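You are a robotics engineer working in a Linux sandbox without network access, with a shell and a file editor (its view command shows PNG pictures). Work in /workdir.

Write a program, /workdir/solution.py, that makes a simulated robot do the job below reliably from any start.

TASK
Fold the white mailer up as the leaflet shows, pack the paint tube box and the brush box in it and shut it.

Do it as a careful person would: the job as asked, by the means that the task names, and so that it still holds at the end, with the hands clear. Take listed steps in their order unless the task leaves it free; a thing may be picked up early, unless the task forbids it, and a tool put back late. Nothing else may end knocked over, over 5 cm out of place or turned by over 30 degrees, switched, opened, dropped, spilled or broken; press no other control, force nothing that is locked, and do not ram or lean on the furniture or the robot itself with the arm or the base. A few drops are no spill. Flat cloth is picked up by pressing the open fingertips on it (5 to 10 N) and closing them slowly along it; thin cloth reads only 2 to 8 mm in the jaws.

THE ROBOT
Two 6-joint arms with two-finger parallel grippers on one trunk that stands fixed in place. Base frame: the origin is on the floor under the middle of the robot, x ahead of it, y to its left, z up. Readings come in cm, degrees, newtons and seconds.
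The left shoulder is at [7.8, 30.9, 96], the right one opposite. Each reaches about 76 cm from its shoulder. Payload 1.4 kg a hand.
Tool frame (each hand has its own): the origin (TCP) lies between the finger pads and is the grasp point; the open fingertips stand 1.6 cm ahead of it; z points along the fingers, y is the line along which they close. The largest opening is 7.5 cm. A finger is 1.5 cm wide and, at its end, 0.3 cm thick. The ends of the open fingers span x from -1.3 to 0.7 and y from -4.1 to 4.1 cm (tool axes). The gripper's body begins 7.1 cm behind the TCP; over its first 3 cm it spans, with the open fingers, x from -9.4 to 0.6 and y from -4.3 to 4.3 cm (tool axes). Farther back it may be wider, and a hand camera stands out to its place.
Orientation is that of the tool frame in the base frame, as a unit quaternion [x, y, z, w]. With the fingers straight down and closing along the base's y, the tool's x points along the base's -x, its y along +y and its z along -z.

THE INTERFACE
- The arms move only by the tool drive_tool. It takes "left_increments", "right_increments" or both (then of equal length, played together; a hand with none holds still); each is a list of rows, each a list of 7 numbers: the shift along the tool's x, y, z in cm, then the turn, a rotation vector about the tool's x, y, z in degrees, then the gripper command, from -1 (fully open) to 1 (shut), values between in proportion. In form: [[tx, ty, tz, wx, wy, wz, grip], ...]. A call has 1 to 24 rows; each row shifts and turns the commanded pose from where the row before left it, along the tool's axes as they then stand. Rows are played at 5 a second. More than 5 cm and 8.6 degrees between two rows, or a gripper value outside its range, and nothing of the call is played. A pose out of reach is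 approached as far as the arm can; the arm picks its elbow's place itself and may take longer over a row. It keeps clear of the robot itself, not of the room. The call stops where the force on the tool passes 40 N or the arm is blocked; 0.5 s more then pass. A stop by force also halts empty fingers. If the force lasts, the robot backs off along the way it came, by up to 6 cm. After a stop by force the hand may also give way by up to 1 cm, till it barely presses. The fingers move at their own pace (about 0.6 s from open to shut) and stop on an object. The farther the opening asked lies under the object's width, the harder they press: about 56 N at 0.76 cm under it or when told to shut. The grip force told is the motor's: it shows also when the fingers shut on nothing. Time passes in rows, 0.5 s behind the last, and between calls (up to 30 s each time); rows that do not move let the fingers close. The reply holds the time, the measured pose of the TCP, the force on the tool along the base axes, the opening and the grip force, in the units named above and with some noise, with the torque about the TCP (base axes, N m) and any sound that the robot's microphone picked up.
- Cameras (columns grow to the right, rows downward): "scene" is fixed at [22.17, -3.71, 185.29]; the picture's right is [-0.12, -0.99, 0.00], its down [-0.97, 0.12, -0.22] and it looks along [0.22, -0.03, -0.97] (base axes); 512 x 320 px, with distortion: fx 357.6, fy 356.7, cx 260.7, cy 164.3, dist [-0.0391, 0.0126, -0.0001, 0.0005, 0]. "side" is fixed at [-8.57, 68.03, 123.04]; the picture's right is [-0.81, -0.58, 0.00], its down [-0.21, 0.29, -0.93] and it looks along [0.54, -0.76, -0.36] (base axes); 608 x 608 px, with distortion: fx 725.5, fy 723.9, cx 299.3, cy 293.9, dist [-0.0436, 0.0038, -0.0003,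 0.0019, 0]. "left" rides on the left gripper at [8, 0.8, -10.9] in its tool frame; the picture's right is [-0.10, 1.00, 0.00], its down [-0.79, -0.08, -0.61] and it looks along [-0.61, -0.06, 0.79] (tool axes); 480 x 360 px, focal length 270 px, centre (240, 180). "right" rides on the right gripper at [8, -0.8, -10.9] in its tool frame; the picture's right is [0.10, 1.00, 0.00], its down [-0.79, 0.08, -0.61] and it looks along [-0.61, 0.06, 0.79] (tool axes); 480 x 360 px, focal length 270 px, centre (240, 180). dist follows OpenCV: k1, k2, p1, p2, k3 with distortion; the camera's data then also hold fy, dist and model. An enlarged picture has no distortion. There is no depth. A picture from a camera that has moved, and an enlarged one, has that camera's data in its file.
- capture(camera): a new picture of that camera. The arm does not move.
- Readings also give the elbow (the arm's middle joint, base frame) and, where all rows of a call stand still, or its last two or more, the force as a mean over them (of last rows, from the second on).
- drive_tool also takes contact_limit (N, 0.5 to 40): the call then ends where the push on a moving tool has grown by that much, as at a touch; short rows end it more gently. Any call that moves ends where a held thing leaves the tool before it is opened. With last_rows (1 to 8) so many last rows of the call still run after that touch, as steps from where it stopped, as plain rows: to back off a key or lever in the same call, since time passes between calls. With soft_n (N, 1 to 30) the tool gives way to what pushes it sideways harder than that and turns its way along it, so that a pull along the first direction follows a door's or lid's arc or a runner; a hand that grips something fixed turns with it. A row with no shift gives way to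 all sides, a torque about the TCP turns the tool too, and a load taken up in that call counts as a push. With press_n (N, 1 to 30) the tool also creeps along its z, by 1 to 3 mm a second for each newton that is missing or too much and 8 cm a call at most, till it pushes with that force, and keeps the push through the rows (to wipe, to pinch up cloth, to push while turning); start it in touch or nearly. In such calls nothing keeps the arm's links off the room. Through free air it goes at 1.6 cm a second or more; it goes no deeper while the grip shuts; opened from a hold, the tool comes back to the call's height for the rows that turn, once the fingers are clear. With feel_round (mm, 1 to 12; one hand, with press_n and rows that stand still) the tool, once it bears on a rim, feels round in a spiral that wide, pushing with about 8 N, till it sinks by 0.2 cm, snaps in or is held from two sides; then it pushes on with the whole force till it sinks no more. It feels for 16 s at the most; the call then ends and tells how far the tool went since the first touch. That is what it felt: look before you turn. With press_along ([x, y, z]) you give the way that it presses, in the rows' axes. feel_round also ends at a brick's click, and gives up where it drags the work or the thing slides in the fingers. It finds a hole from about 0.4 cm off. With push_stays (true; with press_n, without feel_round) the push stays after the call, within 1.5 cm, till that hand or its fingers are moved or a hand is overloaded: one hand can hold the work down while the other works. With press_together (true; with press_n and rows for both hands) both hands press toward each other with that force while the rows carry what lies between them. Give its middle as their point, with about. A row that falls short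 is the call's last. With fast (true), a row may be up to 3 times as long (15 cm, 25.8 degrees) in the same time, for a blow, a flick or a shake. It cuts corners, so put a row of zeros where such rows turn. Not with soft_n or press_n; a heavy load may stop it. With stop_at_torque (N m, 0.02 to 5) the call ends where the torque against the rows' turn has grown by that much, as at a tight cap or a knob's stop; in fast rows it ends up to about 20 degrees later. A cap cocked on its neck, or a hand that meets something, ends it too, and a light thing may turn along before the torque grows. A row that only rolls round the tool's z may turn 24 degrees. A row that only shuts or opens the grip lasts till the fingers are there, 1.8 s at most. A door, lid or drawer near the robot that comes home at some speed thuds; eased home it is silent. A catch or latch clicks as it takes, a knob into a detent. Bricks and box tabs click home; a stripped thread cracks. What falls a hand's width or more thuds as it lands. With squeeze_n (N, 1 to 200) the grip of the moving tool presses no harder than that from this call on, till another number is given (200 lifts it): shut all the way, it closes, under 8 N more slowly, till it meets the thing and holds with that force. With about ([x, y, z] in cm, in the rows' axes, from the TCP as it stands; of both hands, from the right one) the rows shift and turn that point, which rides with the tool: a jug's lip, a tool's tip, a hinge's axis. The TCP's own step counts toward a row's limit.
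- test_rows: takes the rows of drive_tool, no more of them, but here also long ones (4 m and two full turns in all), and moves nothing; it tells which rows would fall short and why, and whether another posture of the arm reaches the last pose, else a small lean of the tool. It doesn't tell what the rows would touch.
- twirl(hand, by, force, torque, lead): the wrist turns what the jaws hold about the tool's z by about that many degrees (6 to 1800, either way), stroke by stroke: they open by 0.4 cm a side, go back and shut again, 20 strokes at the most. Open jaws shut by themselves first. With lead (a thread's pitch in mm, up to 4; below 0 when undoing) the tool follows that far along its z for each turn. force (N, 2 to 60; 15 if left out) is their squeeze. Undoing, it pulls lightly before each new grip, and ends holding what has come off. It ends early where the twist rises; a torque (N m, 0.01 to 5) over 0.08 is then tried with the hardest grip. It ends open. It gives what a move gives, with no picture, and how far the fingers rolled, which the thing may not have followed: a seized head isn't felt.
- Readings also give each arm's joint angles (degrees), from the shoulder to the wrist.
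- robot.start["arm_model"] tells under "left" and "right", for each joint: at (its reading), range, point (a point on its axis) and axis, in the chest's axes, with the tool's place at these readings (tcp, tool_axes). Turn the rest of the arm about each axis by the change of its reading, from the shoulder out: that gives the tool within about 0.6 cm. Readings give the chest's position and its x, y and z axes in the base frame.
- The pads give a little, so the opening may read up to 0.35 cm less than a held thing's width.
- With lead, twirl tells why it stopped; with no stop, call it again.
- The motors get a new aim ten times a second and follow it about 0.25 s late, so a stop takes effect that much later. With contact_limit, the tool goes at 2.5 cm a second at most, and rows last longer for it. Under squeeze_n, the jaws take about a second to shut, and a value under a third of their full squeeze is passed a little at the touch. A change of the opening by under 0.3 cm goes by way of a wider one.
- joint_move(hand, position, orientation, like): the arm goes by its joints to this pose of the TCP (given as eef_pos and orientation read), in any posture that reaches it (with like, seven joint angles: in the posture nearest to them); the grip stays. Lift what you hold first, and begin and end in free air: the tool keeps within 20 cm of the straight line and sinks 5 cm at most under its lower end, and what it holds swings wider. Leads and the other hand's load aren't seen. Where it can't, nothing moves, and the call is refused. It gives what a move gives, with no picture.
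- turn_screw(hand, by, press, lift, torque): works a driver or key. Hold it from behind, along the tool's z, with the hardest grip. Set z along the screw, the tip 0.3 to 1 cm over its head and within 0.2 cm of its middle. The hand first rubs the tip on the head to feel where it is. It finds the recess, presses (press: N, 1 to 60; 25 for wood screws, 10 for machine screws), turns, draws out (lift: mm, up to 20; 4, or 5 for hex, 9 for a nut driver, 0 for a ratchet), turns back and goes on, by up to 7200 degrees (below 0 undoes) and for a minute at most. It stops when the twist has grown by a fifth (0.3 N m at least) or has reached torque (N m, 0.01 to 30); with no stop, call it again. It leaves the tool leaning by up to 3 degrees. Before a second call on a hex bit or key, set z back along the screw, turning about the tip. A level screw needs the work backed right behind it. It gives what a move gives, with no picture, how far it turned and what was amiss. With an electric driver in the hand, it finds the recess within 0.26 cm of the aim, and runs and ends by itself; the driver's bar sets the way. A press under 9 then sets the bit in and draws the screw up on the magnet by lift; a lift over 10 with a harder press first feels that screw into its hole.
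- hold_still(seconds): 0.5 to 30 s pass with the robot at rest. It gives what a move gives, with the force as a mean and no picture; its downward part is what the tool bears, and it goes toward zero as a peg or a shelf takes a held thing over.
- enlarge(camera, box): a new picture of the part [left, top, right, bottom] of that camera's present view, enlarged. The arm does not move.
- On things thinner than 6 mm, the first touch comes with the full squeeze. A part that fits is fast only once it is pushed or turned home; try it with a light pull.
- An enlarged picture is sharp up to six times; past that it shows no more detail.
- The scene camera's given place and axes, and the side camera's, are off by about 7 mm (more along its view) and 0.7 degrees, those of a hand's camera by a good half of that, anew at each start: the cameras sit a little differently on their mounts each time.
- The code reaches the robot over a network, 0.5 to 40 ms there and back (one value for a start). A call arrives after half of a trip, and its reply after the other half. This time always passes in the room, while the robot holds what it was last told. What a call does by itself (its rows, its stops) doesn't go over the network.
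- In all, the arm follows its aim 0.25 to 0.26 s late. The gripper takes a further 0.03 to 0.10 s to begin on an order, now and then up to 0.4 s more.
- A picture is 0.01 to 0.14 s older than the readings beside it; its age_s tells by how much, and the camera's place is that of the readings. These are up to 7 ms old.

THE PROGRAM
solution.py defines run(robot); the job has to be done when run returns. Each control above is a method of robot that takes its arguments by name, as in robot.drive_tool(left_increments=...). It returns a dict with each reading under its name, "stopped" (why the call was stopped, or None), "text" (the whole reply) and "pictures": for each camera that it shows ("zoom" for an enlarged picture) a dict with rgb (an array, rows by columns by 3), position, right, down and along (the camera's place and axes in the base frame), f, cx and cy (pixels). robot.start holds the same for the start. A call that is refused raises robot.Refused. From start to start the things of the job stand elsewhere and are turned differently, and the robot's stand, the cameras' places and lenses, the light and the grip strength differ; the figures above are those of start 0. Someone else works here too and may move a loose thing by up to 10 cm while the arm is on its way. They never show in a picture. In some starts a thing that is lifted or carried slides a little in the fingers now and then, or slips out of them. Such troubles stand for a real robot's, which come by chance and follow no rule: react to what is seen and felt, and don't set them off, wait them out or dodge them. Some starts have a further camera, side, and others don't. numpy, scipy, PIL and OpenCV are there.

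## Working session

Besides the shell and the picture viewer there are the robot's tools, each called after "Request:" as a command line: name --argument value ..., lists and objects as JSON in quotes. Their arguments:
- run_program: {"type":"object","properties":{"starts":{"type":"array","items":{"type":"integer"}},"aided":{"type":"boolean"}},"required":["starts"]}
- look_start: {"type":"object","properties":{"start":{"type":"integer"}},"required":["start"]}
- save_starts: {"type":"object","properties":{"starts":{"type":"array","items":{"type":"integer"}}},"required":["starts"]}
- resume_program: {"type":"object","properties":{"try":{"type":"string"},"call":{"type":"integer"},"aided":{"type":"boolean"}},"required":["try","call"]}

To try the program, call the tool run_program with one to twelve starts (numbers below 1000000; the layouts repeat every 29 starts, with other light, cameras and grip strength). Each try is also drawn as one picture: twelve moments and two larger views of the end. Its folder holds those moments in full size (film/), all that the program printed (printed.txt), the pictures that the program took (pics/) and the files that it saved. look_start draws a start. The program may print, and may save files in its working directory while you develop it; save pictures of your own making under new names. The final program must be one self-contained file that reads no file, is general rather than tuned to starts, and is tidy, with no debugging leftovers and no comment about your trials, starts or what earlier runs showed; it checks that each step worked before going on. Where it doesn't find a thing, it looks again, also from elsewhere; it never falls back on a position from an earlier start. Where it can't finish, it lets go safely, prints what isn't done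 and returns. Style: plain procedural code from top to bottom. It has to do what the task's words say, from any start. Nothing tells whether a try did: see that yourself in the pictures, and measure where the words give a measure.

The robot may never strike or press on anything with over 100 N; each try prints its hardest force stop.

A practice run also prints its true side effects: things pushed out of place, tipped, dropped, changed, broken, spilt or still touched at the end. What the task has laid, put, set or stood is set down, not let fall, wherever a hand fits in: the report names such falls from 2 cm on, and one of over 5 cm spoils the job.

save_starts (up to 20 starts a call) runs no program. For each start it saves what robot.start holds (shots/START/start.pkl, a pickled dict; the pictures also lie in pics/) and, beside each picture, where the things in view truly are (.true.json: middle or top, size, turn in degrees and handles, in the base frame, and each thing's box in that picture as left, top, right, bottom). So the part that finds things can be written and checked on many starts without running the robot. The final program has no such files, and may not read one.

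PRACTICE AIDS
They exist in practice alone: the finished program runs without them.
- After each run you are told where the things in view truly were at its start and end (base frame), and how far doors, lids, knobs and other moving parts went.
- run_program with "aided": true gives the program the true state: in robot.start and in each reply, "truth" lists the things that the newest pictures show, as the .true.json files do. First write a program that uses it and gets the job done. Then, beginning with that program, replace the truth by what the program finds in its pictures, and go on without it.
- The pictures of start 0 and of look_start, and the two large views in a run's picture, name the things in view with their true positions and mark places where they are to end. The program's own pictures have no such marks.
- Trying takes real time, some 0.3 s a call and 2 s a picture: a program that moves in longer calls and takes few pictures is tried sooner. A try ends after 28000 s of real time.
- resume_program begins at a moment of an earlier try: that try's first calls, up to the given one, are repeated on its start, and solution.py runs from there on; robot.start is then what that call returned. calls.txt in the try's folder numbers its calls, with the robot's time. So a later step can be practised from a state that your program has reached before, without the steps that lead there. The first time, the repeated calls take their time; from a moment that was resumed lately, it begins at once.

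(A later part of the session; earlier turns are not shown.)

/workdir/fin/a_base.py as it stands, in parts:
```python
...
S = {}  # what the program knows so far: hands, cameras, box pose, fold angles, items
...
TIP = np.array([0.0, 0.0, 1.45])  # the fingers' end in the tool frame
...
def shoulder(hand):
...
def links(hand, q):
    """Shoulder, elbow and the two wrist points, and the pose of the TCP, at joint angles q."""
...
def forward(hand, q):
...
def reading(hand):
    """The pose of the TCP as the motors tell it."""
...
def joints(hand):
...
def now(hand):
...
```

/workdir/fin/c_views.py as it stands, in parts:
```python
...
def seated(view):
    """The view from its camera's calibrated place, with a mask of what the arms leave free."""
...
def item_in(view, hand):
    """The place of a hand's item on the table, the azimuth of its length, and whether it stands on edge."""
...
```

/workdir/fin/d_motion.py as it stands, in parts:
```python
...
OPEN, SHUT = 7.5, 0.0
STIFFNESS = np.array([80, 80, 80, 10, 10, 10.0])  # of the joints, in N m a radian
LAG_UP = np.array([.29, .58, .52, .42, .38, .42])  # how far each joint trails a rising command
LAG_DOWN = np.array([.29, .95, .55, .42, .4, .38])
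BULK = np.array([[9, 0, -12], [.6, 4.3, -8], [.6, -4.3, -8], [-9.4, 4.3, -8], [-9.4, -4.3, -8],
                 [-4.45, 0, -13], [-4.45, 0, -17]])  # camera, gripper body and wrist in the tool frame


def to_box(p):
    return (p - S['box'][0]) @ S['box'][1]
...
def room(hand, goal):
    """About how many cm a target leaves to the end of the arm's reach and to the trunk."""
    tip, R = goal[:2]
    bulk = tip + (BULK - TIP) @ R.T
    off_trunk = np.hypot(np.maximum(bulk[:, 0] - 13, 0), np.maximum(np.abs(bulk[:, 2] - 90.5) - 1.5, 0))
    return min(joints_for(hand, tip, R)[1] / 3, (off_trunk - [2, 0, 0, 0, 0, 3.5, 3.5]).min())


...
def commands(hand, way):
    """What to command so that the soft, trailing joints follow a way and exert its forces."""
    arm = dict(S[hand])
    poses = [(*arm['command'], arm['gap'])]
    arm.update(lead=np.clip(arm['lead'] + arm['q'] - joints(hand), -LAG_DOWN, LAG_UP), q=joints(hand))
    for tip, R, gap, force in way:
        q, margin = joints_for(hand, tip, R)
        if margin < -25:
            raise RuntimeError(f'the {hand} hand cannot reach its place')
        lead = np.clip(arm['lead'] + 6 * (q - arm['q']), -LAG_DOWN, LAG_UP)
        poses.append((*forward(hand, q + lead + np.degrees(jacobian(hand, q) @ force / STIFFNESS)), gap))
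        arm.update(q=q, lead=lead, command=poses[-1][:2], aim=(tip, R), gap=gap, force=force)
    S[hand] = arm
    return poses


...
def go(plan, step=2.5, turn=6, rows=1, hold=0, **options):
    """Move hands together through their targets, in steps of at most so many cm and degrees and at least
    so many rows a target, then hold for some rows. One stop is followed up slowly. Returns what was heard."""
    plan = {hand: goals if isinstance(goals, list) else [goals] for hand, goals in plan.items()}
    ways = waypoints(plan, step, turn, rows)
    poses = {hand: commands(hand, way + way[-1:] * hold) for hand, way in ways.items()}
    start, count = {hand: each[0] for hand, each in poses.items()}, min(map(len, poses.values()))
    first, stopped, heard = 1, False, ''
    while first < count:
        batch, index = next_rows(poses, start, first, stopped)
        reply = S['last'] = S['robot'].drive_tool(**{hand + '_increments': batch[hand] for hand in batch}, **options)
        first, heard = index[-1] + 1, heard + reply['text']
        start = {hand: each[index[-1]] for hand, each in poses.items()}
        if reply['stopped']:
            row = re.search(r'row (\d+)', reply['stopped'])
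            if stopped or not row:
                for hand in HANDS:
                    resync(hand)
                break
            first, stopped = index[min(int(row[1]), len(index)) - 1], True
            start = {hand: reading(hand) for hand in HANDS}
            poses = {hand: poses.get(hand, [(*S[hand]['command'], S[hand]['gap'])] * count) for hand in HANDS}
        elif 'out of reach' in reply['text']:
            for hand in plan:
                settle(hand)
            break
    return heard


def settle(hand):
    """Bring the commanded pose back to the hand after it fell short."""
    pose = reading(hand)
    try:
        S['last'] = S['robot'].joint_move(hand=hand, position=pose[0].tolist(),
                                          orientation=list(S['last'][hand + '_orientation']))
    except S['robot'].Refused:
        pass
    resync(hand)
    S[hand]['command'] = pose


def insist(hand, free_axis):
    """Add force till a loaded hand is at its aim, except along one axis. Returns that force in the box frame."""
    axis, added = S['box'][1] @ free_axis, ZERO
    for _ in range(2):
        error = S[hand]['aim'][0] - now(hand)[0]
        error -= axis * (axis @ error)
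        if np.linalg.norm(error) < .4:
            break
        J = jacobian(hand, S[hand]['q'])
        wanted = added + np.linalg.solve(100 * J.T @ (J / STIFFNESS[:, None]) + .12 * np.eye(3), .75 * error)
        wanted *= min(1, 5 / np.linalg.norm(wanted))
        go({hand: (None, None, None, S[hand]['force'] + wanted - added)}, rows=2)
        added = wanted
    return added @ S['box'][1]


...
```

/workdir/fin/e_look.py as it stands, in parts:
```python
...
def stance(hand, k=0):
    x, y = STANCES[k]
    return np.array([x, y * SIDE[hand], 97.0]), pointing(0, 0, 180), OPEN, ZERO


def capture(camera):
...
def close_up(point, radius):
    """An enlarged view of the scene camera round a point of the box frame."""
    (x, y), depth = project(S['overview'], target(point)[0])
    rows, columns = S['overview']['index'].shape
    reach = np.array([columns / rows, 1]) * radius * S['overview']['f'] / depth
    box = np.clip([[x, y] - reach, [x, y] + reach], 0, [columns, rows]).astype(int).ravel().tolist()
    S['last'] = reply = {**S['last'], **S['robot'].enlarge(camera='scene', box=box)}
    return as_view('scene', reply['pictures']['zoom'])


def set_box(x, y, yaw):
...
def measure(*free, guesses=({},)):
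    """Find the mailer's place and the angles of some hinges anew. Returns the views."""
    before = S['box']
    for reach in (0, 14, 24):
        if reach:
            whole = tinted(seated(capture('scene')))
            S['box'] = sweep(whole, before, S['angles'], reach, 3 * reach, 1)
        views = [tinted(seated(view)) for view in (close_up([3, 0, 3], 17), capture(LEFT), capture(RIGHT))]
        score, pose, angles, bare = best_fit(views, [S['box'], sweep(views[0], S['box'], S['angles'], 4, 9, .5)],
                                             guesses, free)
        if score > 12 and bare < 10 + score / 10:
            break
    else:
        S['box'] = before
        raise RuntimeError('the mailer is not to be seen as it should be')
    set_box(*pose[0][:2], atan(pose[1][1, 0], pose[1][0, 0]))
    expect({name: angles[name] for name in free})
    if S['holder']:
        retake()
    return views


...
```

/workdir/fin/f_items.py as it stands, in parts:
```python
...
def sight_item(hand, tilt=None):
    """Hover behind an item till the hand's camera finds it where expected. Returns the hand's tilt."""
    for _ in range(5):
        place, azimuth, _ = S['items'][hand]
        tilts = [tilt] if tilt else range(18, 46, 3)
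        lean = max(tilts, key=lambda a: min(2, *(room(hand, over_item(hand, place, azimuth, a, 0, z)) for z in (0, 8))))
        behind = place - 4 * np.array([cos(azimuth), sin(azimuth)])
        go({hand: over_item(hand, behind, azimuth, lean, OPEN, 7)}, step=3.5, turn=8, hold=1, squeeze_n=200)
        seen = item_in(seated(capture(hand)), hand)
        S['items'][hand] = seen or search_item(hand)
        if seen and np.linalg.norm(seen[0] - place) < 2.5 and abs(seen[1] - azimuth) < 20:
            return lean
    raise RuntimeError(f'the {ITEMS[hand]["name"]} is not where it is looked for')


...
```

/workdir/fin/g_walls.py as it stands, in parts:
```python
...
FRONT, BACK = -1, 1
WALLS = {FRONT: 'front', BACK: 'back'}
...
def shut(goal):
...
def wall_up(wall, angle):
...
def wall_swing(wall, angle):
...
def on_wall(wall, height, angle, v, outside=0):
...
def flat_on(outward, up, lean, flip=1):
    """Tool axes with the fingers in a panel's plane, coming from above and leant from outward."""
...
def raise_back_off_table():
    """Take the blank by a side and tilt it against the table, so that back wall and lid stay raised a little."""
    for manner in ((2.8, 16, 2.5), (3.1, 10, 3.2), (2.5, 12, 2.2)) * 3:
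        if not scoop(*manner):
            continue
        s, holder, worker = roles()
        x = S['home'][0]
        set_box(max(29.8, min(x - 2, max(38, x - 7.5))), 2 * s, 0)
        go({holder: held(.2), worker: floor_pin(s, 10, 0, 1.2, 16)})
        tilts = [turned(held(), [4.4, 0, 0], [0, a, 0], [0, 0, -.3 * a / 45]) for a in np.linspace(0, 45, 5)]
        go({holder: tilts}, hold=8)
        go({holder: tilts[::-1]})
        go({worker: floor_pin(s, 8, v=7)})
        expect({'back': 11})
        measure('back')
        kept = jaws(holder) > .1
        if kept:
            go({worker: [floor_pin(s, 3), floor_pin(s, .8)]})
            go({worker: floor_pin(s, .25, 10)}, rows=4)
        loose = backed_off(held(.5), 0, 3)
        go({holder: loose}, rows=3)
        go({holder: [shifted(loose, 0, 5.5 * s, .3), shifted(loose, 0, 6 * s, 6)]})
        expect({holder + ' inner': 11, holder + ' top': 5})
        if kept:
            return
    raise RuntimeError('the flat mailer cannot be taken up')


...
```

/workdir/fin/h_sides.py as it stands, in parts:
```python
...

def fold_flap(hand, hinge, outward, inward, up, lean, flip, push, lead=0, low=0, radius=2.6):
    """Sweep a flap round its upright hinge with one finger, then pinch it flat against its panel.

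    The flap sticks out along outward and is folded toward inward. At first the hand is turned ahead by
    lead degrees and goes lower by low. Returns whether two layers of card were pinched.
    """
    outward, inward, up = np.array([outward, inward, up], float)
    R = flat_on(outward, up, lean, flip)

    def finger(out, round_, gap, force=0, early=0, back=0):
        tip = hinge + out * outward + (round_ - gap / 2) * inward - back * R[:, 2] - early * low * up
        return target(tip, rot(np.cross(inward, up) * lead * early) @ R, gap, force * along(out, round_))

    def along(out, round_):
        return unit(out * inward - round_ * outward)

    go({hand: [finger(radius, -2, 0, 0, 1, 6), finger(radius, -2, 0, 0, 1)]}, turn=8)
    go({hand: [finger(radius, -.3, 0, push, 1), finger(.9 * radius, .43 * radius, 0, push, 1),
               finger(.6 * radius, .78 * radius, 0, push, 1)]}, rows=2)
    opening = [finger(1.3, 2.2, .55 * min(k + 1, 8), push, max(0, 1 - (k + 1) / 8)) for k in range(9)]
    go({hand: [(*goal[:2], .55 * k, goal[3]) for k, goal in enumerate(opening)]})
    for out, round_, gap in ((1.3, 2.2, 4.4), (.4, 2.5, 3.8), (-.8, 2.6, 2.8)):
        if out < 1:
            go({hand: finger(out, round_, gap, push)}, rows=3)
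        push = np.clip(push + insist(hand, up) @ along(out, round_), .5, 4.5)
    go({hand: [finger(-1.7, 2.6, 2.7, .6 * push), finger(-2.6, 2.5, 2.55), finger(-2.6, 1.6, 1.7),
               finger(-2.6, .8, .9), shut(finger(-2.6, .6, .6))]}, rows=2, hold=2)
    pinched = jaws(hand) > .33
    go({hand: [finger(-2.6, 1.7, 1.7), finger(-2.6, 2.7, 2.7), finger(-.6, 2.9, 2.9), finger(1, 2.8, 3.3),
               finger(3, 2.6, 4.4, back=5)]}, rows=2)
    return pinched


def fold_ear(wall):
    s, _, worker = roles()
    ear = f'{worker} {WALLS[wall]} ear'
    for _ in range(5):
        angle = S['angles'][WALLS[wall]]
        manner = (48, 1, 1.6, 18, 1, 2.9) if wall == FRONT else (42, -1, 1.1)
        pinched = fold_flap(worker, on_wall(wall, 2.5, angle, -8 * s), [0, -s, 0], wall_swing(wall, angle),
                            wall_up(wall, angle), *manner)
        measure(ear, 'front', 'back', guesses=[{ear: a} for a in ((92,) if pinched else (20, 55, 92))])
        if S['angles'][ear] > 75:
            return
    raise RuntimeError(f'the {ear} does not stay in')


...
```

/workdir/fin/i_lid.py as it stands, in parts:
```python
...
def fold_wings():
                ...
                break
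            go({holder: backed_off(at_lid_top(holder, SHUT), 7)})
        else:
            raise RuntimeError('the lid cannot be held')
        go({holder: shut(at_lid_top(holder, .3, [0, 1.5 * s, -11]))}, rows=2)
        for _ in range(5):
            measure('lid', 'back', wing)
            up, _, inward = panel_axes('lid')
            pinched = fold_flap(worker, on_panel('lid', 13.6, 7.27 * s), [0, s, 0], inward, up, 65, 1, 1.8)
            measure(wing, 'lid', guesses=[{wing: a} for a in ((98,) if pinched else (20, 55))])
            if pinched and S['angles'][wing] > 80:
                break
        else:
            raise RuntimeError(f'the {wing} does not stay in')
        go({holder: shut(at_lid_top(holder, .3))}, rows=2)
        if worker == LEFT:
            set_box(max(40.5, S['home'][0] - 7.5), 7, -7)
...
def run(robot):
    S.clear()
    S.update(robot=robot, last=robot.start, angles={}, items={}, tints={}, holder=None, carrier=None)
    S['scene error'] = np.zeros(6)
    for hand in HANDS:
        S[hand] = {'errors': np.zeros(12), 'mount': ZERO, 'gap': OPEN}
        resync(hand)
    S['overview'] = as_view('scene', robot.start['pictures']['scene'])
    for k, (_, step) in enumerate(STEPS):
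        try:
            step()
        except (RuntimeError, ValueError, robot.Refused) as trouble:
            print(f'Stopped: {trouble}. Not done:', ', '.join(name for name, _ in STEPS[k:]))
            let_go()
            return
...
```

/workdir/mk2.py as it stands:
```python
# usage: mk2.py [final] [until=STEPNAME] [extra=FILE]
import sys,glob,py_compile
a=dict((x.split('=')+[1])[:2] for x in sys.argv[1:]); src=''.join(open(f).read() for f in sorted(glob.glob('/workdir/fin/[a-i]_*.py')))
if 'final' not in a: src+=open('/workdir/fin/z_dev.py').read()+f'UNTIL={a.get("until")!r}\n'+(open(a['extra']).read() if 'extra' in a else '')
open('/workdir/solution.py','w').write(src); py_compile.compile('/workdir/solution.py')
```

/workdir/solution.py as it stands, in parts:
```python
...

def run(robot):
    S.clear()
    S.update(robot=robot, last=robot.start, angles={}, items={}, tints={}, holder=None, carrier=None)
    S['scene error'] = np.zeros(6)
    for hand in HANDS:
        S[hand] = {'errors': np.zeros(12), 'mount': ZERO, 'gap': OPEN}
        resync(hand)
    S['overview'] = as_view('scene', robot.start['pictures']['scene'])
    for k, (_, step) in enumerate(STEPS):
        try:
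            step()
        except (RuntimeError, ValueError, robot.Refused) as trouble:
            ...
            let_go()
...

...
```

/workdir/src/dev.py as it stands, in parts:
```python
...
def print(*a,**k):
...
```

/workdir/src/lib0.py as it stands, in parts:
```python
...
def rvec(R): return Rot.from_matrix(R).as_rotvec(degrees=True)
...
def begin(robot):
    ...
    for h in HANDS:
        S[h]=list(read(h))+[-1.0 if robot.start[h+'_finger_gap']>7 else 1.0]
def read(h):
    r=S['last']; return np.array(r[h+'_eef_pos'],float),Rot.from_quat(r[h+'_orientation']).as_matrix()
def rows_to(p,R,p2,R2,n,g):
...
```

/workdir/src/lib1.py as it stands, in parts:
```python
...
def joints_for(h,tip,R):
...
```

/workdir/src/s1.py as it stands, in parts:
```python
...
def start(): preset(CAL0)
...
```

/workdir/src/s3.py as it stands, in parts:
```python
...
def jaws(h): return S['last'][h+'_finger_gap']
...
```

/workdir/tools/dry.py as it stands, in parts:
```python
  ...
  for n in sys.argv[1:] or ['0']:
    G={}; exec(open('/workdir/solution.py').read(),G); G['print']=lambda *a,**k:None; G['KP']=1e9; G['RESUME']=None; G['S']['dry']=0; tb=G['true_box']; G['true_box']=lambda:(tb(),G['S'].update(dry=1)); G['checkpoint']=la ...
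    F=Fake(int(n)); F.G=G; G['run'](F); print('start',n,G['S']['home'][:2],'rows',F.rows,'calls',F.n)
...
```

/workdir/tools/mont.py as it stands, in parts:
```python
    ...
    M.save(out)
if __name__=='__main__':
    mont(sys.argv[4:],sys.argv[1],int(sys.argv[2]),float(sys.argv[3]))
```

```bash
cd /workdir; cat > /tmp/ed.py <<'E'
def sub(f,a,b,n=1):
    p='/workdir/fin/'+f; s=open(p).read(); assert s.count(a)==n,(f,a,s.count(a)); open(p,'w').write(s.replace(a,b))
E
cp /tmp/ed.py tools/ed.py
cat > /tmp/e1.py <<'E'
exec(open('/workdir/tools/ed.py').read())
sub('d_motion.py','''    bulk = tip + (BULK - TIP) @ R.T
    off_trunk = np.hypot(np.maximum(bulk[:, 0] - 13, 0), np.maximum(np.abs(bulk[:, 2] - 90.5) - 1.5, 0))
    return min(joints_for(hand, tip, R)[1] / 3, (off_trunk - [2, 0, 0, 0, 0, 3.5, 3.5]).min())
''','''    q, margin = joints_for(hand, tip, R)
    bulk = np.vstack([tip + (BULK - TIP) @ R.T, links(hand, q)[0][2]])
    off_trunk = np.hypot(np.maximum(bulk[:, 0] - 13, 0), np.maximum(np.abs(bulk[:, 2] - 90.5) - 1.5, 0) * FLATNESS)
    return min(margin / 3, (off_trunk - GIRTH).min())
''')
sub('d_motion.py','''# camera, gripper body and wrist in the tool frame
''','''# camera, gripper body and wrist in the tool frame
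GIRTH = np.array([2, 0, 0, 0, 0, 3.5, 3.5, 11])  # what these and the forearm's end need toward the trunk
FLATNESS = np.array([1, 1, 1, 1, 1, 1, 1, 1.6])  # how much less they need over and under it
''')
sub('d_motion.py','''        if reply['stopped']:
            row''','''        S['upset'] = S['upset'] or bool(reply['stopped']) or 'out of reach' in reply['text']
        if reply['stopped']:
            row''')
sub('d_motion.py','''def insist(hand''','''def realign(hand):
    """After an upset the commanded pose is known only roughly; a hand in free air shows where it lies."""
    arm = S[hand]
    (p, R), (aim, Q) = reading(hand), forward(hand, arm['q'])
    free = not arm['force'].any() and (arm['gap'] > SHUT or jaws(hand) < .1)
    if S['upset'] and free and (np.linalg.norm(p - aim) > .45 or np.linalg.norm(rvec(R @ Q.T)) > 1.5):
        arm.update(command=(arm['command'][0] + p - aim, R @ Q.T @ arm['command'][1]), q=joints(hand), aim=now(hand))


def insist(hand''')
sub('e_look.py','''    before = S['box']
    for reach in (0, 14, 24):''','''    before = S['box']
    for hand in HANDS:
        realign(hand)
    for reach in (0, 14, 24):''')
sub('f_items.py','''        seen = item_in(seated(capture(hand)), hand)
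''','''        realign(hand)
        seen = item_in(seated(capture(hand)), hand)
''')
sub('i_lid.py','holder=None, carrier=None)','holder=None, carrier=None, upset=False)')
sub('g_walls.py',"set_box(max(29.8, min(x - 2, max(38, x - 7.5))), 2 * s, 0)","set_box(max(29.8, min(x - 2, max(38, x - 7.5))), 2 * s, -s * np.clip(2 * (36 - x), 0, 7))")
# flap folding
s=open('/workdir/fin/h_sides.py').read()
a=s.index("    go({hand: [finger(radius, -2, 0, 0, 1, 6)"); b=s.index("    pinched = jaws(hand) > .33")
s=s[:a]+'''    def adjusted(force, out, round_):
        return np.clip(force + insist(hand, up) @ along(out, round_), .5, 4.5)

    go({hand: [finger(radius, -2, 0, 0, 1, 6), finger(radius, -2, 0, 0, 1)]}, turn=8)
    go({hand: [finger(radius, -.3, 0, push, 1), finger(.9 * radius, .43 * radius, 0, push, 1),
               finger(.6 * radius, .76 * radius, 0, push, 1)]}, rows=2)
    push = adjusted(push, .6, .76)
    opening = [finger(1.3, 2.1, .55 * min(k + 1, 8), push * (1 - k / 20), max(0, 1 - (k + 1) / 8)) for k in range(9)]
    go({hand: [(*goal[:2], .55 * k, goal[3]) for k, goal in enumerate(opening)]})
    push = adjusted(.6 * push, 1.3, 2.1) + .3
    for out, round_, gap in ((.4, 2.4, 4.3), (-.8, 2.5, 4)):
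        go({hand: finger(out, round_, gap, push)}, rows=3)
        push = adjusted(push, out, round_)
    go({hand: [finger(-1.2, 2.5, 3.2, .9 * push), finger(-1.8, 2.5, 2.6, .6 * push), finger(-2.6, 2.4, 2.45),
               finger(-2.6, 1.6, 1.7), finger(-2.6, .8, .9), shut(finger(-2.6, .6, .6))]}, rows=2, hold=2)
'''+s[b:]
s=s.replace("round_ * outward)\n\n    def adjusted","round_ * outward)\n\n    def adjusted")
open('/workdir/fin/h_sides.py','w').write(s)
sub('h_sides.py','''def fold_flap(hand, hinge, outward, inward, up, lean, flip, push, lead=0, low=0, radius=2.6):''','''NUDGES = ((0, 0, 0), (0, 0, -.2), (0, -.4, -.2), (.35, 0, 0), (-.3, .3, -.2), (0, 0, 0))  # outward, inward, up


def fold_flap(hand, hinge, nudge, outward, inward, up, lean, flip, push, lead=0, low=0, radius=2.6):''')
sub('h_sides.py','''    outward, inward, up = np.array([outward, inward, up], float)
    R = flat_on(outward, up, lean, flip)
''','''    outward, inward, up = axes = np.array([outward, inward, up], float)
    hinge, R = hinge + nudge @ axes, flat_on(outward, up, lean, flip)
''')
sub('h_sides.py','''    for _ in range(5):
        angle = S['angles'][WALLS[wall]]
        manner = (48, 1, 1.6, 18, 1, 2.9) if wall == FRONT else (42, -1, 1.1)
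        pinched = fold_flap(worker, on_wall(wall, 2.5, angle, -8 * s), [0, -s, 0], wall_swing(wall, angle),
                            wall_up(wall, angle), *manner)
''','''    height, *manner = (1.85, 48, 1, 1.5, 18, .35, 2.9) if wall == FRONT else (2.5, 42, -1, 1.1)
    for nudge in NUDGES:
        angle = S['angles'][WALLS[wall]]
        pinched = fold_flap(worker, on_wall(wall, height, angle, -8 * s), nudge, [0, -s, 0], wall_swing(wall, angle),
                            wall_up(wall, angle), *manner)
''')
sub('h_sides.py',"        if S['angles'][ear] > 75:","        if pinched and S['angles'][ear] > 75:")
sub('i_lid.py','''        for _ in range(5):
            measure('lid', 'back', wing)''','''        for nudge in NUDGES:
            measure('lid', 'back', wing)''')
sub('i_lid.py',"7.27 * s), [0, s, 0], inward, up, 65, 1, 1.8)","7.27 * s), nudge, [0, s, 0], inward, up, 65, 1, 2.1)")
E
python3 /tmp/e1.py; sed -n 1,50p fin/h_sides.py
cat > tools/dry2.py <<'E'
# kinematic dry run of the fin code over blank poses: least room per stage
import sys,glob,numpy as np,pickle
from scipy.spatial.transform import Rotation as Rot
src=''.join(open(f).read() for f in sorted(glob.glob('/workdir/fin/[a-i]_*.py')))
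def dry(x,y,yaw,lim=1.5):
    G={}; exec(src,G); S=G['S']; HANDS=G['HANDS']; G['STIFFNESS']=np.full(6,1e9); G['LAG_UP']=G['LAG_DOWN']=np.zeros(6); out={}; T=[0]
    class F:
        class Refused(Exception): pass
        P={h:[np.array([28,22.*s,98]),G['pointing'](0,0,180),7.5] for h,s in G['SIDE'].items()}
        def reply(s):
            r={'stopped':None,'text':'click','clock':0}
            for h,(p,R,g) in s.P.items(): r.update({h+'_eef_pos':p,h+'_orientation':Rot.from_matrix(R).as_quat(),h+'_finger_gap':max(g,.9)})
            return r
        def drive_tool(s,**kw):
            f=sys._getframe(2); w='%s:%d'%(f.f_code.co_name,f.f_lineno-f.f_code.co_firstlineno)
            for h in HANDS:
                for r in kw.get(h+'_increments',[]):
                    r=np.array(r); p,R,g=s.P[h]; s.P[h]=[p+R@r[:3],R@G['rot'](r[3:6]),(1-r[6])*3.75]; p,R,g=s.P[h]
                    v=G['room'](h,(p+R@G['TIP'],R)); q,m=G['inverse'](h,p,R)
                    if v<lim and v<out.get(f.f_code.co_name,(99,))[0]: out[f.f_code.co_name]=(round(v,1),w,h[0],'joint' if abs(m/3-v)<1e-6 else 'trunk',q.round().astype(int).tolist() if abs(m/3-v)<1e-6 else G['links'](h,q)[0][2].round(1).tolist())
            return s.reply()
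        def hold_still(s,**k): return s.reply()
    R=F(); S.update(robot=R,last=R.reply(),angles={},items={},tints={},holder=None,carrier=None,upset=False)
    for h in HANDS: S[h]={'errors':np.zeros(12),'mount':np.zeros(3),'gap':7.5}; G['resync'](h)
    G['set_box'](x,y,yaw); S['home']=S['box'][0]
    def measure(*free,guesses=({},),**k):
        S['angles'].update(guesses[0])
        for f in free: S['angles'].setdefault(f,0)
        if S['holder']: G['retake']()
        return [None]*3
    G.update(measure=measure,capture=lambda c:None,seated=lambda v:v,in_tray=lambda *a:True,offset_in_hand=lambda *a:np.zeros(3),item_in=lambda v,h:S['items'].get(h,(S['spots'][h],0,True)),lid_is_shut=lambda *a:True)
    S['overview']=None
    for n,f in G['STEPS'][1:]: f()
    print((x,y,yaw),'first holder',HANDS[S['side']>0][0],*['\n    '+' '.join(map(str,v)) for v in out.values()])
if __name__=='__main__':
    for a in sys.argv[1:]: dry(*map(float,a.split(',')))
E
export OMP_NUM_THREADS=1; time python3 tools/dry2.py 30,8,-10 28,5,-18 32,8,10 32,-2,-20 28,0,15 28,12,20 33,14,-27 41,-5,-1 50,8,-21 50,-5,25
```

```text
# ---------------------------------------------------------------- ears and side walls

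NUDGES = ((0, 0, 0), (0, 0, -.2), (0, -.4, -.2), (.35, 0, 0), (-.3, .3, -.2), (0, 0, 0))  # outward, inward, up


def fold_flap(hand, hinge, nudge, outward, inward, up, lean, flip, push, lead=0, low=0, radius=2.6):
    """Sweep a flap round its upright hinge with one finger, then pinch it flat against its panel.

    The flap sticks out along outward and is folded toward inward. At first the hand is turned ahead by
    lead degrees and goes lower by low. Returns whether two layers of card were pinched.
    """
    outward, inward, up = axes = np.array([outward, inward, up], float)
    hinge, R = hinge + nudge @ axes, flat_on(outward, up, lean, flip)

    def finger(out, round_, gap, force=0, early=0, back=0):
        tip = hinge + out * outward + (round_ - gap / 2) * inward - back * R[:, 2] - early * low * up
        return target(tip, rot(np.cross(inward, up) * lead * early) @ R, gap, force * along(out, round_))

    def along(out, round_):
        return unit(out * inward - round_ * outward)

    def adjusted(force, out, round_):
        return np.clip(force + insist(hand, up) @ along(out, round_), .5, 4.5)

    go({hand: [finger(radius, -2, 0, 0, 1, 6), finger(radius, -2, 0, 0, 1)]}, turn=8)
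    go({hand: [finger(radius, -.3, 0, push, 1), finger(.9 * radius, .43 * radius, 0, push, 1),
               finger(.6 * radius, .76 * radius, 0, push, 1)]}, rows=2)
    push = adjusted(push, .6, .76)
    opening = [finger(1.3, 2.1, .55 * min(k + 1, 8), push * (1 - k / 20), max(0, 1 - (k + 1) / 8)) for k in range(9)]
    go({hand: [(*goal[:2], .55 * k, goal[3]) for k, goal in enumerate(opening)]})
    push = adjusted(.6 * push, 1.3, 2.1) + .3
    for out, round_, gap in ((.4, 2.4, 4.3), (-.8, 2.5, 4)):
        go({hand: finger(out, round_, gap, push)}, rows=3)
        push = adjusted(push, out, round_)
    go({hand: [finger(-1.2, 2.5, 3.2, .9 * push), finger(-1.8, 2.5, 2.6, .6 * push), finger(-2.6, 2.4, 2.45),
               finger(-2.6, 1.6, 1.7), finger(-2.6, .8, .9), shut(finger(-2.6, .6, .6))]}, rows=2, hold=2)
    pinched = jaws(hand) > .33
    go({hand: [finger(-2.6, 1.7, 1.7), finger(-2.6, 2.7, 2.7), finger(-.6, 2.9, 2.9), finger(1, 2.8, 3.3),
               finger(3, 2.6, 4.4, back=5)]}, rows=2)
    return pinched


def fold_ear(wall):
    s, _, worker = roles()
    ear = f'{worker} {WALLS[wall]} ear'
    height, *manner = (1.85, 48, 1, 1.5, 18, .35, 2.9) if wall == FRONT else (2.5, 42, -1, 1.1)
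    for nudge in NUDGES:
        angle = S['angles'][WALLS[wall]]
        pinched = fold_flap(worker, on_wall(wall, height, angle, -8 * s), nudge, [0, -s, 0], wall_swing(wall, angle),
                            wall_up(wall, angle), *manner)
(30.0, 8.0, -10.0) first holder l 
    -4.8 crease_back:8 l trunk [18.1, 19.9, 94.3] 
    -4.9 take_front:9 r trunk [19.1, -10.9, 91.8] 
    -5.6 fold_tuck:11 r trunk [18.4, -7.9, 91.8] 
    -1.9 lower_lid:11 r trunk [22.0, -5.6, 92.7]
(28.0, 5.0, -18.0) first holder l 
    0.7 scoop:15 r trunk [21.8, -12.3, 96.8] 
    -4.8 crease_back:8 l trunk [18.1, 19.9, 94.3] 
    -4.9 take_front:9 r trunk [19.1, -10.9, 91.8] 
    -5.6 fold_tuck:11 r trunk [18.4, -7.9, 91.8] 
    -1.9 lower_lid:11 r trunk [22.0, -5.6, 92.7]
(32.0, 8.0, 10.0) first holder r 
    -4.8 crease_back:8 r trunk [18.1, -19.9, 94.3] 
    -3.6 take_front:9 l trunk [20.4, 10.8, 91.8] 
    -5.6 fold_tuck:11 r trunk [18.4, -7.9, 91.8] 
    -1.9 lower_lid:11 r trunk [22.0, -5.6, 92.7]
(32.0, -2.0, -20.0) first holder l 
    -4.8 crease_back:8 l trunk [18.1, 19.9, 94.3] 
    -3.6 take_front:9 r trunk [20.4, -10.8, 91.8] 
    -5.6 fold_tuck:11 r trunk [18.4, -7.9, 91.8] 
    -1.9 lower_lid:11 r trunk [22.0, -5.6, 92.7]
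(28.0, 0.0, 15.0) first holder r 
    1.3 scoop:15 l trunk [22.3, 16.7, 97.1] 
    -4.8 crease_back:8 r trunk [18.1, -19.9, 94.3] 
    -4.9 take_front:9 l trunk [19.1, 10.9, 91.8] 
    -5.6 fold_tuck:11 r trunk [18.4, -7.9, 91.8] 
    -1.9 lower_lid:11 r trunk [22.0, -5.6, 92.7]
(28.0, 12.0, 20.0) first holder r 
    1.3 scoop:15 l trunk [21.3, 26.5, 97.7] 
    -4.8 crease_back:8 r trunk [18.1, -19.9, 94.3] 
    -4.9 take_front:9 l trunk [19.1, 10.9, 91.8] 
    -5.6 fold_tuck:11 r trunk [18.4, -7.9, 91.8] 
    -1.9 lower_lid:11 r trunk [22.0, -5.6, 92.7]
(33.0, 14.0, -27.0) first holder l 
    -4.8 crease_back:8 l trunk [18.1, 19.9, 94.3] 
    -2.7 take_front:9 r trunk [21.3, -10.7, 91.8] 
    -5.6 fold_tuck:11 r trunk [18.4, -7.9, 91.8] 
    -1.9 lower_lid:11 r trunk [22.0, -5.6, 92.7]
(41.0, -5.0, -1.0) first holder r 
    -3.6 crease_back:8 r trunk [19.4, -19.7, 94.3] 
    -1.8 take_front:9 l trunk [22.2, 10.6, 91.8] 
    -5.6 fold_tuck:11 r trunk [18.4, -7.9, 91.8] 
    -1.9 lower_lid:11 r trunk [22.0, -5.6, 92.7]
(50.0, 8.0, -21.0) first holder r 
    0.7 scoop:26 l joint [10, 71, 32, 86, 51, -104] 
    1.4 take_lid:13 r joint [12, 74, 28, 56, 43, -17] 
    0.4 crease_back:9 r trunk [23.6, -19.1, 94.5] 
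    0.4 take_front:9 l trunk [24.4, 10.3, 91.9] 
    -3.9 fold_tuck:11 r trunk [20.1, -7.8, 91.8] 
    0.6 fork_upright_lid:4 r joint [29, 74, 23, 62, 28, -19] 
    -0.1 lower_lid:11 r trunk [23.8, -5.4, 92.7] 
    0.1 square_front:7 l joint [-4, 66, 43, 88, 53, 69] 
    -0.8 shut_lid:6 l joint [-3, 69, 36, 90, 55, 32]
(50.0, -5.0, 25.0) first holder l 
    -2.4 scoop:26 r joint [14, 80, 14, 95, 51, -104] 
    1.4 take_lid:13 l joint [12, 74, 28, 56, 43, -17] 
    0.4 crease_back:9 l trunk [23.6, 19.1, 94.5] 
    0.4 take_front:9 r trunk [24.4, -10.3, 91.9] 
    -3.9 fold_tuck:11 r trunk [20.1, -7.8, 91.8] 
    0.6 fork_upright_lid:4 r joint [29, 74, 23, 62, 28, -19] 
    -0.1 lower_lid:11 r trunk [23.8, -5.4, 92.7] 
    0.1 square_front:7 l joint [-4, 66, 43, 88, 53, 69] 
    -0.8 shut_lid:6 l joint [-3, 69, 36, 90, 55, 32]
real	0m22.509s
user	0m22.321s
sys	0m0.079s
```

```bash
cd /workdir; export OMP_NUM_THREADS=1
sed -e "s/^def dry(/KEY={}\ndef dry(/" -e "s/^\(\s*\)if v<lim and v<out/\1V=G['links'](h,q)[0][2]; dd=np.linalg.norm((V-G['shoulder'](h))[:2])+max(V[2]-92,0); k=(w,h,(y if 'scoop' in w else 0))\n\1if (dd<22 or V[0]<21) and dd<KEY.get(k,(99,))[0]: KEY[k]=(dd,p,R,V)\n\1if 0 and v<lim and v<out/" tools/dry2.py > /tmp/dry3.py
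cat >> /tmp/dry3.py <<'E'
    P=[(k[0],k[1],v[1].round(2).tolist(),Rot.from_matrix(v[2]).as_quat().round(4).tolist(),v[3].round(1).tolist()) for k,v in KEY.items()]; print(len(P))
    open('/workdir/solution.py','w').write('import numpy as np,re\nfrom scipy.spatial.transform import Rotation as Rot\nP=%r\n'%P+'''
def run(robot):
    f=open('log.txt','w')
    for w,h,p,q,V in P:
        p0=np.array(robot.start[h+'_eef_pos']); R0=Rot.from_quat(robot.start[h+'_orientation']).as_matrix(); R=Rot.from_quat(q).as_matrix(); p=np.array(p)+[5,0,0]
        m=np.array([40,20 if h=='left' else -20,88.])
        rows=[[*((m-p0)@R0),0,0,0,0],[*((p-m)@R0),*Rot.from_matrix(R0.T@R).as_rotvec(degrees=True),0]]+[[*(np.array([-.5,0,0])@R),0,0,0,0]]*22
        t=robot.test_rows(**{h+'_increments':np.array(rows).tolist()})['text']
        print(w,h,p-[5,0,0],V,'|',t.replace('\\n',' ')[:400],file=f)
''')
E
python3 /tmp/dry3.py 30,8,-10 28,5,-18 28,0,15 28,12,20
```

```text
(30.0, 8.0, -10.0) first holder l
(28.0, 5.0, -18.0) first holder l
(28.0, 0.0, 15.0) first holder r
(28.0, 12.0, 20.0) first holder r
29
```

Request:
run_program --starts '[14]' --aided true

```text
start 14: the program ran to its end; ended at 0 s after 29 calls; force stops 0; side effects: none; picture: runs/067_start14/film.png
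truly, at the start (base frame, cm): white mailer middle [29.6, 8.1, 74.1], turned -100.0 degrees; paint tube box middle [43.0, -16.4, 76.0], turned 178.0 degrees; white mailer inside top [30.0, 8.0, 74.3], turned -100.0 degrees; brush box middle [43.7, 27.4, 75.5], turned -17.0 degrees; white mailer left inner wall middle [32.4, 24.2, 74.1], turned to -0.0 degrees (shut 90.0, open 0.0); white mailer left wall top middle [32.0, 21.5, 74.1], turned to -0.0 degrees (shut 90.0, open 0.0); white mailer left back ear middle [37.9, 16.7, 74.1], turned to 0.0 degrees (shut 90.0, open 0.0); white mailer left outer wall middle [31.5, 18.7, 74.1], turned to -0.0 degrees (shut 90.0, open 0.0); white mailer left lid wing middle [44.5, 14.6, 74.1], turned to 0.0 degrees (shut 90.0, open 0.0); white mailer left front ear middle [24.7, 18.9, 74.1], turned to -0.0 degrees (shut 90.0, open 0.0); white mailer back wall middle [36.4, 6.9, 74.1], turned to -0.0 degrees (shut 90.0, open 0.0); white mailer lid middle [43.0, 5.8, 74.1], turned to -0.0 degrees (shut 90.0, open 0.0); white mailer front wall middle [22.9, 9.3, 74.1], turned to 0.0 degrees (shut 90.0, open 0.0); white mailer tuck flap middle [49.2, 4.7, 74.1], turned to -0.0 degrees (shut 90.0, open 0.0); mailer leaflet middle [66.0, 9.4, 87.3], turned -99.0 degrees; white mailer right back ear middle [34.5, -2.7, 74.1], turned to 0.0 degrees (shut 90.0, open 0.0)
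truly, at the end (base frame, cm): white mailer middle [29.6, 8.1, 74.1], turned -100.0 degrees; paint tube box middle [43.0, -16.4, 76.0], turned 178.0 degrees; white mailer inside top [30.0, 8.0, 74.3], turned -100.0 degrees; brush box middle [43.7, 27.4, 75.5], turned -17.0 degrees; white mailer left inner wall middle [32.4, 24.2, 74.1], turned to -0.0 degrees (shut 90.0, open 0.0); white mailer left wall top middle [32.0, 21.5, 74.1], turned to -0.0 degrees (shut 90.0, open 0.0); white mailer left back ear middle [37.9, 16.7, 74.1], turned to 0.0 degrees (shut 90.0, open 0.0); white mailer left outer wall middle [31.5, 18.7, 74.1], turned to -0.0 degrees (shut 90.0, open 0.0); white mailer left lid wing middle [44.5, 14.6, 74.1], turned to 0.0 degrees (shut 90.0, open 0.0); white mailer left front ear middle [24.7, 18.9, 74.1], turned to -0.0 degrees (shut 90.0, open 0.0); white mailer back wall middle [36.4, 6.9, 74.1], turned to -0.0 degrees (shut 90.0, open 0.0); white mailer lid middle [43.0, 5.8, 74.1], turned to -0.0 degrees (shut 90.0, open 0.0); white mailer front wall middle [22.9, 9.3, 74.1], turned to 0.0 degrees (shut 90.0, open 0.0); white mailer tuck flap middle [49.2, 4.7, 74.1], turned to -0.0 degrees (shut 90.0, open 0.0); mailer leaflet middle [66.0, 9.4, 87.3], turned -99.0 degrees; white mailer right back ear middle [34.5, -2.7, 74.1], turned to 0.0 degrees (shut 90.0, open 0.0)
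truly, parts that move: white mailer left inner wall turns from 90 (shut) to 0 (open) degrees: -0 at the start, -0 to -0 on the way, -0 at the end; white mailer left wall top turns from 90 (shut) to 0 (open) degrees: -0 at the start, -0 to -0 on the way, -0 at the end; white mailer left back ear turns from 90 (shut) to 0 (open) degrees: 0 at the start, 0 to 0 on the way, 0 at the end; white mailer left outer wall turns from 90 (shut) to 0 (open) degrees: -0 at the start, -0 to -0 on the way, -0 at the end; white mailer left lid wing turns from 90 (shut) to 0 (open) degrees: 0 at the start, 0 to 0 on the way, 0 at the end; white mailer left front ear turns from 90 (shut) to 0 (open) degrees: -0 at the start, -0 to -0 on the way, -0 at the end; white mailer back wall turns from 90 (shut) to 0 (open) degrees: -0 at the start, -0 to -0 on the way, -0 at the end; white mailer lid turns from 90 (shut) to 0 (open) degrees: -0 at the start, -0 to -0 on the way, -0 at the end
```

```bash
cd /workdir; python3 mk2.py; head -c 900 runs/067_start14/log.txt; echo; echo; sed -e 's/| .*\(row [0-9]*: [a-z ]*\).*/| \1/' runs/067_start14/log.txt | cut -c1-130
```

```text
raise_back_off_table:8 left [33.03 17.16 75.53] [25.8, 30.3, 92.2] | left hand would fall short: row 18, 19, 20, 21, 22, 23, 24 (row 18: the arm would meet the robot's body; short by 0.5 cm and 0.0 degrees; no clear posture reaches the last pose from here; it does with the tool turned by [-14.0, -4.0, -5.0] degrees about the base axes)
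raise_back_off_table:10 left [33.03 17.16 75.33] [25.8, 30.3, 92.0] | left hand would fall short: row 18, 19, 20, 21, 22, 23, 24 (row 18: the arm would meet the robot's body; short by 0.5 cm and 0.0 degrees; no clear posture reaches the last pose from here; it does with the tool turned by [-14.0, -4.0, -5.0] degrees about the base axes)
raise_back_off_table:11 left [33.03 17.16 75.33] [25.8, 30.3, 92.0] | left hand would fall short: row 18, 19, 20, 21, 22, 23, 24 (row 18: the arm would meet the robot's body; short by 0.5 cm and 0.0 degrees; no clear postur

raise_back_off_table:8 left [33.03 17.16 75.53] [25.8, 30.3, 92.2] | row 18: the arm would meet the robot
raise_back_off_table:10 left [33.03 17.16 75.33] [25.8, 30.3, 92.0] | row 18: the arm would meet the robot
raise_back_off_table:11 left [33.03 17.16 75.33] [25.8, 30.3, 92.0] | row 18: the arm would meet the robot
raise_back_off_table:20 left [33.03 17.16 75.5 ] [25.8, 30.3, 92.2] | row 18: the arm would meet the robot
raise_back_off_table:21 left [33.25 18.98 75.93] [26.5, 31.8, 92.9] | row 18: the arm would meet the robot
crease_back:8 left [31.53  4.69 80.65] [18.1, 19.9, 94.3] | row 19: the arm would meet the robot
crease_back:9 left [31.53  4.69 80.65] [18.1, 19.9, 94.3] | row 19: the arm would meet the robot
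crease_back:11 left [32.16  4.69 81.31] [19.3, 19.7, 95.7] | row 22: the arm would meet the robot
take_front:6 right [35.15 -7.81 78.59] [20.7, -20.6, 93.7] | every row is in reach
take_front:8 right [34.94 -6.63 78.54] [20.6, -19.7, 93.6] | every row is in reach
take_front:9 right [32.02  3.83 77.03] [19.1, -10.9, 91.8] | row 19: the arm would meet the robot
take_front:13 right [32.15  3.85 77.15] [19.7, -10.7, 92.5] | row 20: the arm would meet the robot
fold_tuck:11 right [37.79  4.34 87.37] [18.4, -7.9, 91.8] | every row is in reach
fold_tuck:13 right [36.02  0.51 90.95] [17.8, -11.4, 100.5] | every row is in reach
fork_upright_lid:4 right [36.19 -1.87 93.95] [18.6, -13.6, 105.6] | every row is in reach
raise_back_off_table:8 right [ 33.03 -17.16  75.53] [25.8, -30.3, 92.2] | row 18: the arm would meet the robot
raise_back_off_table:10 right [ 33.03 -17.16  75.33] [25.8, -30.3, 92.0] | row 18: the arm would meet the robot
raise_back_off_table:11 right [ 33.03 -17.16  75.33] [25.8, -30.3, 92.0] | row 18: the arm would meet the robot
raise_back_off_table:20 right [ 33.03 -17.16  75.5 ] [25.8, -30.3, 92.2] | row 18: the arm would meet the robot
raise_back_off_table:21 right [ 33.25 -18.98  75.93] [26.5, -31.8, 92.9] | row 18: the arm would meet the robot
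crease_back:8 right [31.53 -4.69 80.65] [18.1, -19.9, 94.3] | row 19: the arm would meet the robot
crease_back:9 right [31.53 -4.69 80.65] [18.1, -19.9, 94.3] | row 19: the arm would meet the robot
crease_back:11 right [32.16 -4.69 81.31] [19.3, -19.7, 95.7] | row 22: the arm would meet the robot
take_front:6 left [35.15  7.81 78.59] [20.7, 20.6, 93.7] | every row is in reach
take_front:8 left [34.94  6.63 78.54] [20.6, 19.7, 93.6] | every row is in reach
take_front:9 left [32.02 -3.83 77.03] [19.1, 10.9, 91.8] | row 19: the arm would meet the robot
take_front:13 left [32.15 -3.85 77.15] [19.7, 10.7, 92.5] | row 20: the arm would meet the robot
scoop:15 left [26.76 18.92 75.36] [21.3, 26.5, 97.7] | row 19: the arm would meet the robot
scoop:26 left [26.76 18.92 75.55] [21.3, 26.5, 97.9] | row 19: the arm would meet the robot
```

```bash
cd /workdir; export OMP_NUM_THREADS=1; cat > /tmp/e2.py <<'E'
exec(open('/workdir/tools/ed.py').read())
sub('d_motion.py','''    bulk = np.vstack([tip + (BULK - TIP) @ R.T, links(hand, q)[0][2]])
    off_trunk = np.hypot(np.maximum(bulk[:, 0] - 13, 0), np.maximum(np.abs(bulk[:, 2] - 90.5) - 1.5, 0) * FLATNESS)
    return min(margin / 3, (off_trunk - GIRTH).min())
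''','''    bulk, forearm = tip + (BULK - TIP) @ R.T, links(hand, q)[0][2] - shoulder(hand)
    off_trunk = np.hypot(np.maximum(bulk[:, 0] - 13, 0), np.maximum(np.abs(bulk[:, 2] - 90.5) - 1.5, 0))
    off_shoulder = np.hypot(*forearm[:2]) + 1.4 * max(forearm[2] + 4, 0) - 16.8
    return min(margin / 3, off_shoulder, *(off_trunk - [2, 0, 0, 0, 0, 3.5, 3.5]))
''')
sub('d_motion.py','''GIRTH = np.array([2, 0, 0, 0, 0, 3.5, 3.5, 11])  # what these and the forearm's end need toward the trunk
FLATNESS = np.array([1, 1, 1, 1, 1, 1, 1, 1.6])  # how much less they need over and under it
''','')
sub('g_walls.py',"np.clip(2 * (36 - x), 0, 7)","np.clip(2 * (36 - x), 0, 8)")
E
python3 /tmp/e2.py; python3 tools/dry2.py 30,8,-10 28,5,-18 32,8,10 32,-2,-20 28,0,15 28,12,20 28,-5,0 28,14,0 41,-5,-1 50,8,-21 50,-5,25 50,14,-27 50,14,25 50,-5,-25 50,3,0 46,-5,23
```

```text
(30.0, 8.0, -10.0) first holder l
(28.0, 5.0, -18.0) first holder l
(32.0, 8.0, 10.0) first holder r
(32.0, -2.0, -20.0) first holder l
(28.0, 0.0, 15.0) first holder r
(28.0, 12.0, 20.0) first holder r
(28.0, -5.0, 0.0) first holder r 
    -1.7 scoop:25 r trunk [20.8, -32.5, 92.1] 
    -0.8 raise_back_off_table:8 r trunk [21.7, -32.1, 92.1]
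(28.0, 14.0, 0.0) first holder l
(41.0, -5.0, -1.0) first holder r
(50.0, 8.0, -21.0) first holder r 
    0.7 scoop:26 l joint [10, 71, 32, 86, 51, -104] 
    1.4 take_lid:13 r joint [12, 74, 28, 56, 43, -17] 
    0.6 fork_upright_lid:4 r joint [29, 74, 23, 62, 28, -19] 
    0.1 square_front:7 l joint [-4, 66, 43, 88, 53, 69] 
    -0.8 shut_lid:6 l joint [-3, 69, 36, 90, 55, 32]
(50.0, -5.0, 25.0) first holder l 
    -2.4 scoop:26 r joint [14, 80, 14, 95, 51, -104] 
    1.4 take_lid:13 l joint [12, 74, 28, 56, 43, -17] 
    0.6 fork_upright_lid:4 r joint [29, 74, 23, 62, 28, -19] 
    0.1 square_front:7 l joint [-4, 66, 43, 88, 53, 69] 
    -0.8 shut_lid:6 l joint [-3, 69, 36, 90, 55, 32]
(50.0, 14.0, -27.0) first holder r 
    -5.2 scoop:26 l joint [4, 80, 14, 104, 54, -119] 
    -0.4 raise_back_off_table:8 l joint [5, 68, 38, 89, 52, -113] 
    1.4 take_lid:13 r joint [12, 74, 28, 56, 43, -17] 
    0.6 fork_upright_lid:4 r joint [29, 74, 23, 62, 28, -19] 
    0.1 square_front:7 l joint [-4, 66, 43, 88, 53, 69] 
    -0.8 shut_lid:6 l joint [-3, 69, 36, 90, 55, 32]Traceback (most recent call last):
  File "/workdir/tools/dry2.py", line 36, in <module>
    for a in sys.argv[1:]: dry(*map(float,a.split(',')))
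                           ~~~^^^^^^^^^^^^^^^^^^^^^^^^^^
  File "/workdir/tools/dry2.py", line 33, in dry
    for n,f in G['STEPS'][1:]: f()
                               ~^^
  File "<string>", line 1107, in raise_back_off_table
  File "<string>", line 1077, in scoop
  File "<string>", line 708, in go
  File "<string>", line 677, in commands
RuntimeError: the right hand cannot reach its place
```

```bash
cd /workdir; cat tools/dv.py | head -40; cat tools/f1.py | head -30
```

```text
exec(open('/workdir/tools/geo.py').read())
exec(open('/workdir/src/aid.py').read().split('def packed')[0])
def ld(path):
    D=pickle.load(open(path,'rb'))
    for c in list(D['C'].values())+([D['scene']] if 'scene' in D else []): c['rgb']=cv2.imdecode(c['rgb'],1)
    for h in HANDS: S[h]=dict(D['hands'][h])
    t=[t for t in D['truth'] if t['name']=='white mailer']
    D['tbox']=(np.array([*t[0]['centre'][:2],74]),rot([0,0,t[0]['yaw']+90])) if t else D['box']
    D['tang']=dict(D['ang'],**{NAMES[t['name'][13:]]:t['now'] for t in D['truth'] if t['name'][13:] in NAMES and 'now' in t})
    return D
if __name__=='__main__':
    ims=[]
    for a in sys.argv[2:]:
        run,tag=a.split(':'); D=ld(sorted(glob.glob(f'/workdir/runs/{run}/d*{tag}*.pkl'))[0])
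        for n,c in D['C'].items():
            c=seat(c) if 'hand' in c else c
            im=draw(cam_in(c,*D['tbox']),D['tang'],1); ims.append(cv2.resize(im,(480,int(480*im.shape[0]/im.shape[1]))))
    save(sys.argv[1],ims,3)
exec(open('/workdir/tools/geo.py').read())
exec(open('/workdir/src/s5.py').read().split('STAGES=')[0])
def amp(h,t):
    S[h]={'cal':np.zeros(12)}; q,m=joints_for(h,t[0],t[1]); p,R=fk(h,q); J=[]
    for d in np.eye(6)*.01:
        p2,R2=fk(h,q+d); J.append(np.r_[(p2-p)/100,np.radians(rvec(R2@R.T))]/np.radians(.01))
    A=np.linalg.inv(np.array(J))[:3]
    return q.round(),np.linalg.norm(A,axis=0).round(1), round(hand_body(h,p,R,5),1), round(hand_table(h,p,R,6.6),1)
carry(42.6,-9,-10)
t=front_at(1,45,6.6,1.8)
for k in (12,9,6,3,0): print(amp(L_,by(t,k/10,k,0)))
carry(29.8,-2,0)
for t in (lifter(-1,88,14.7,5.3,3),lifter(-1,90,13,4,3,52),lifter(-1,90,11.2,1.5,3,55)): print(amp(R_,t))
carry(41,9,10)
print(amp(R_,roller(-1,7.5,2,0,1)))
```

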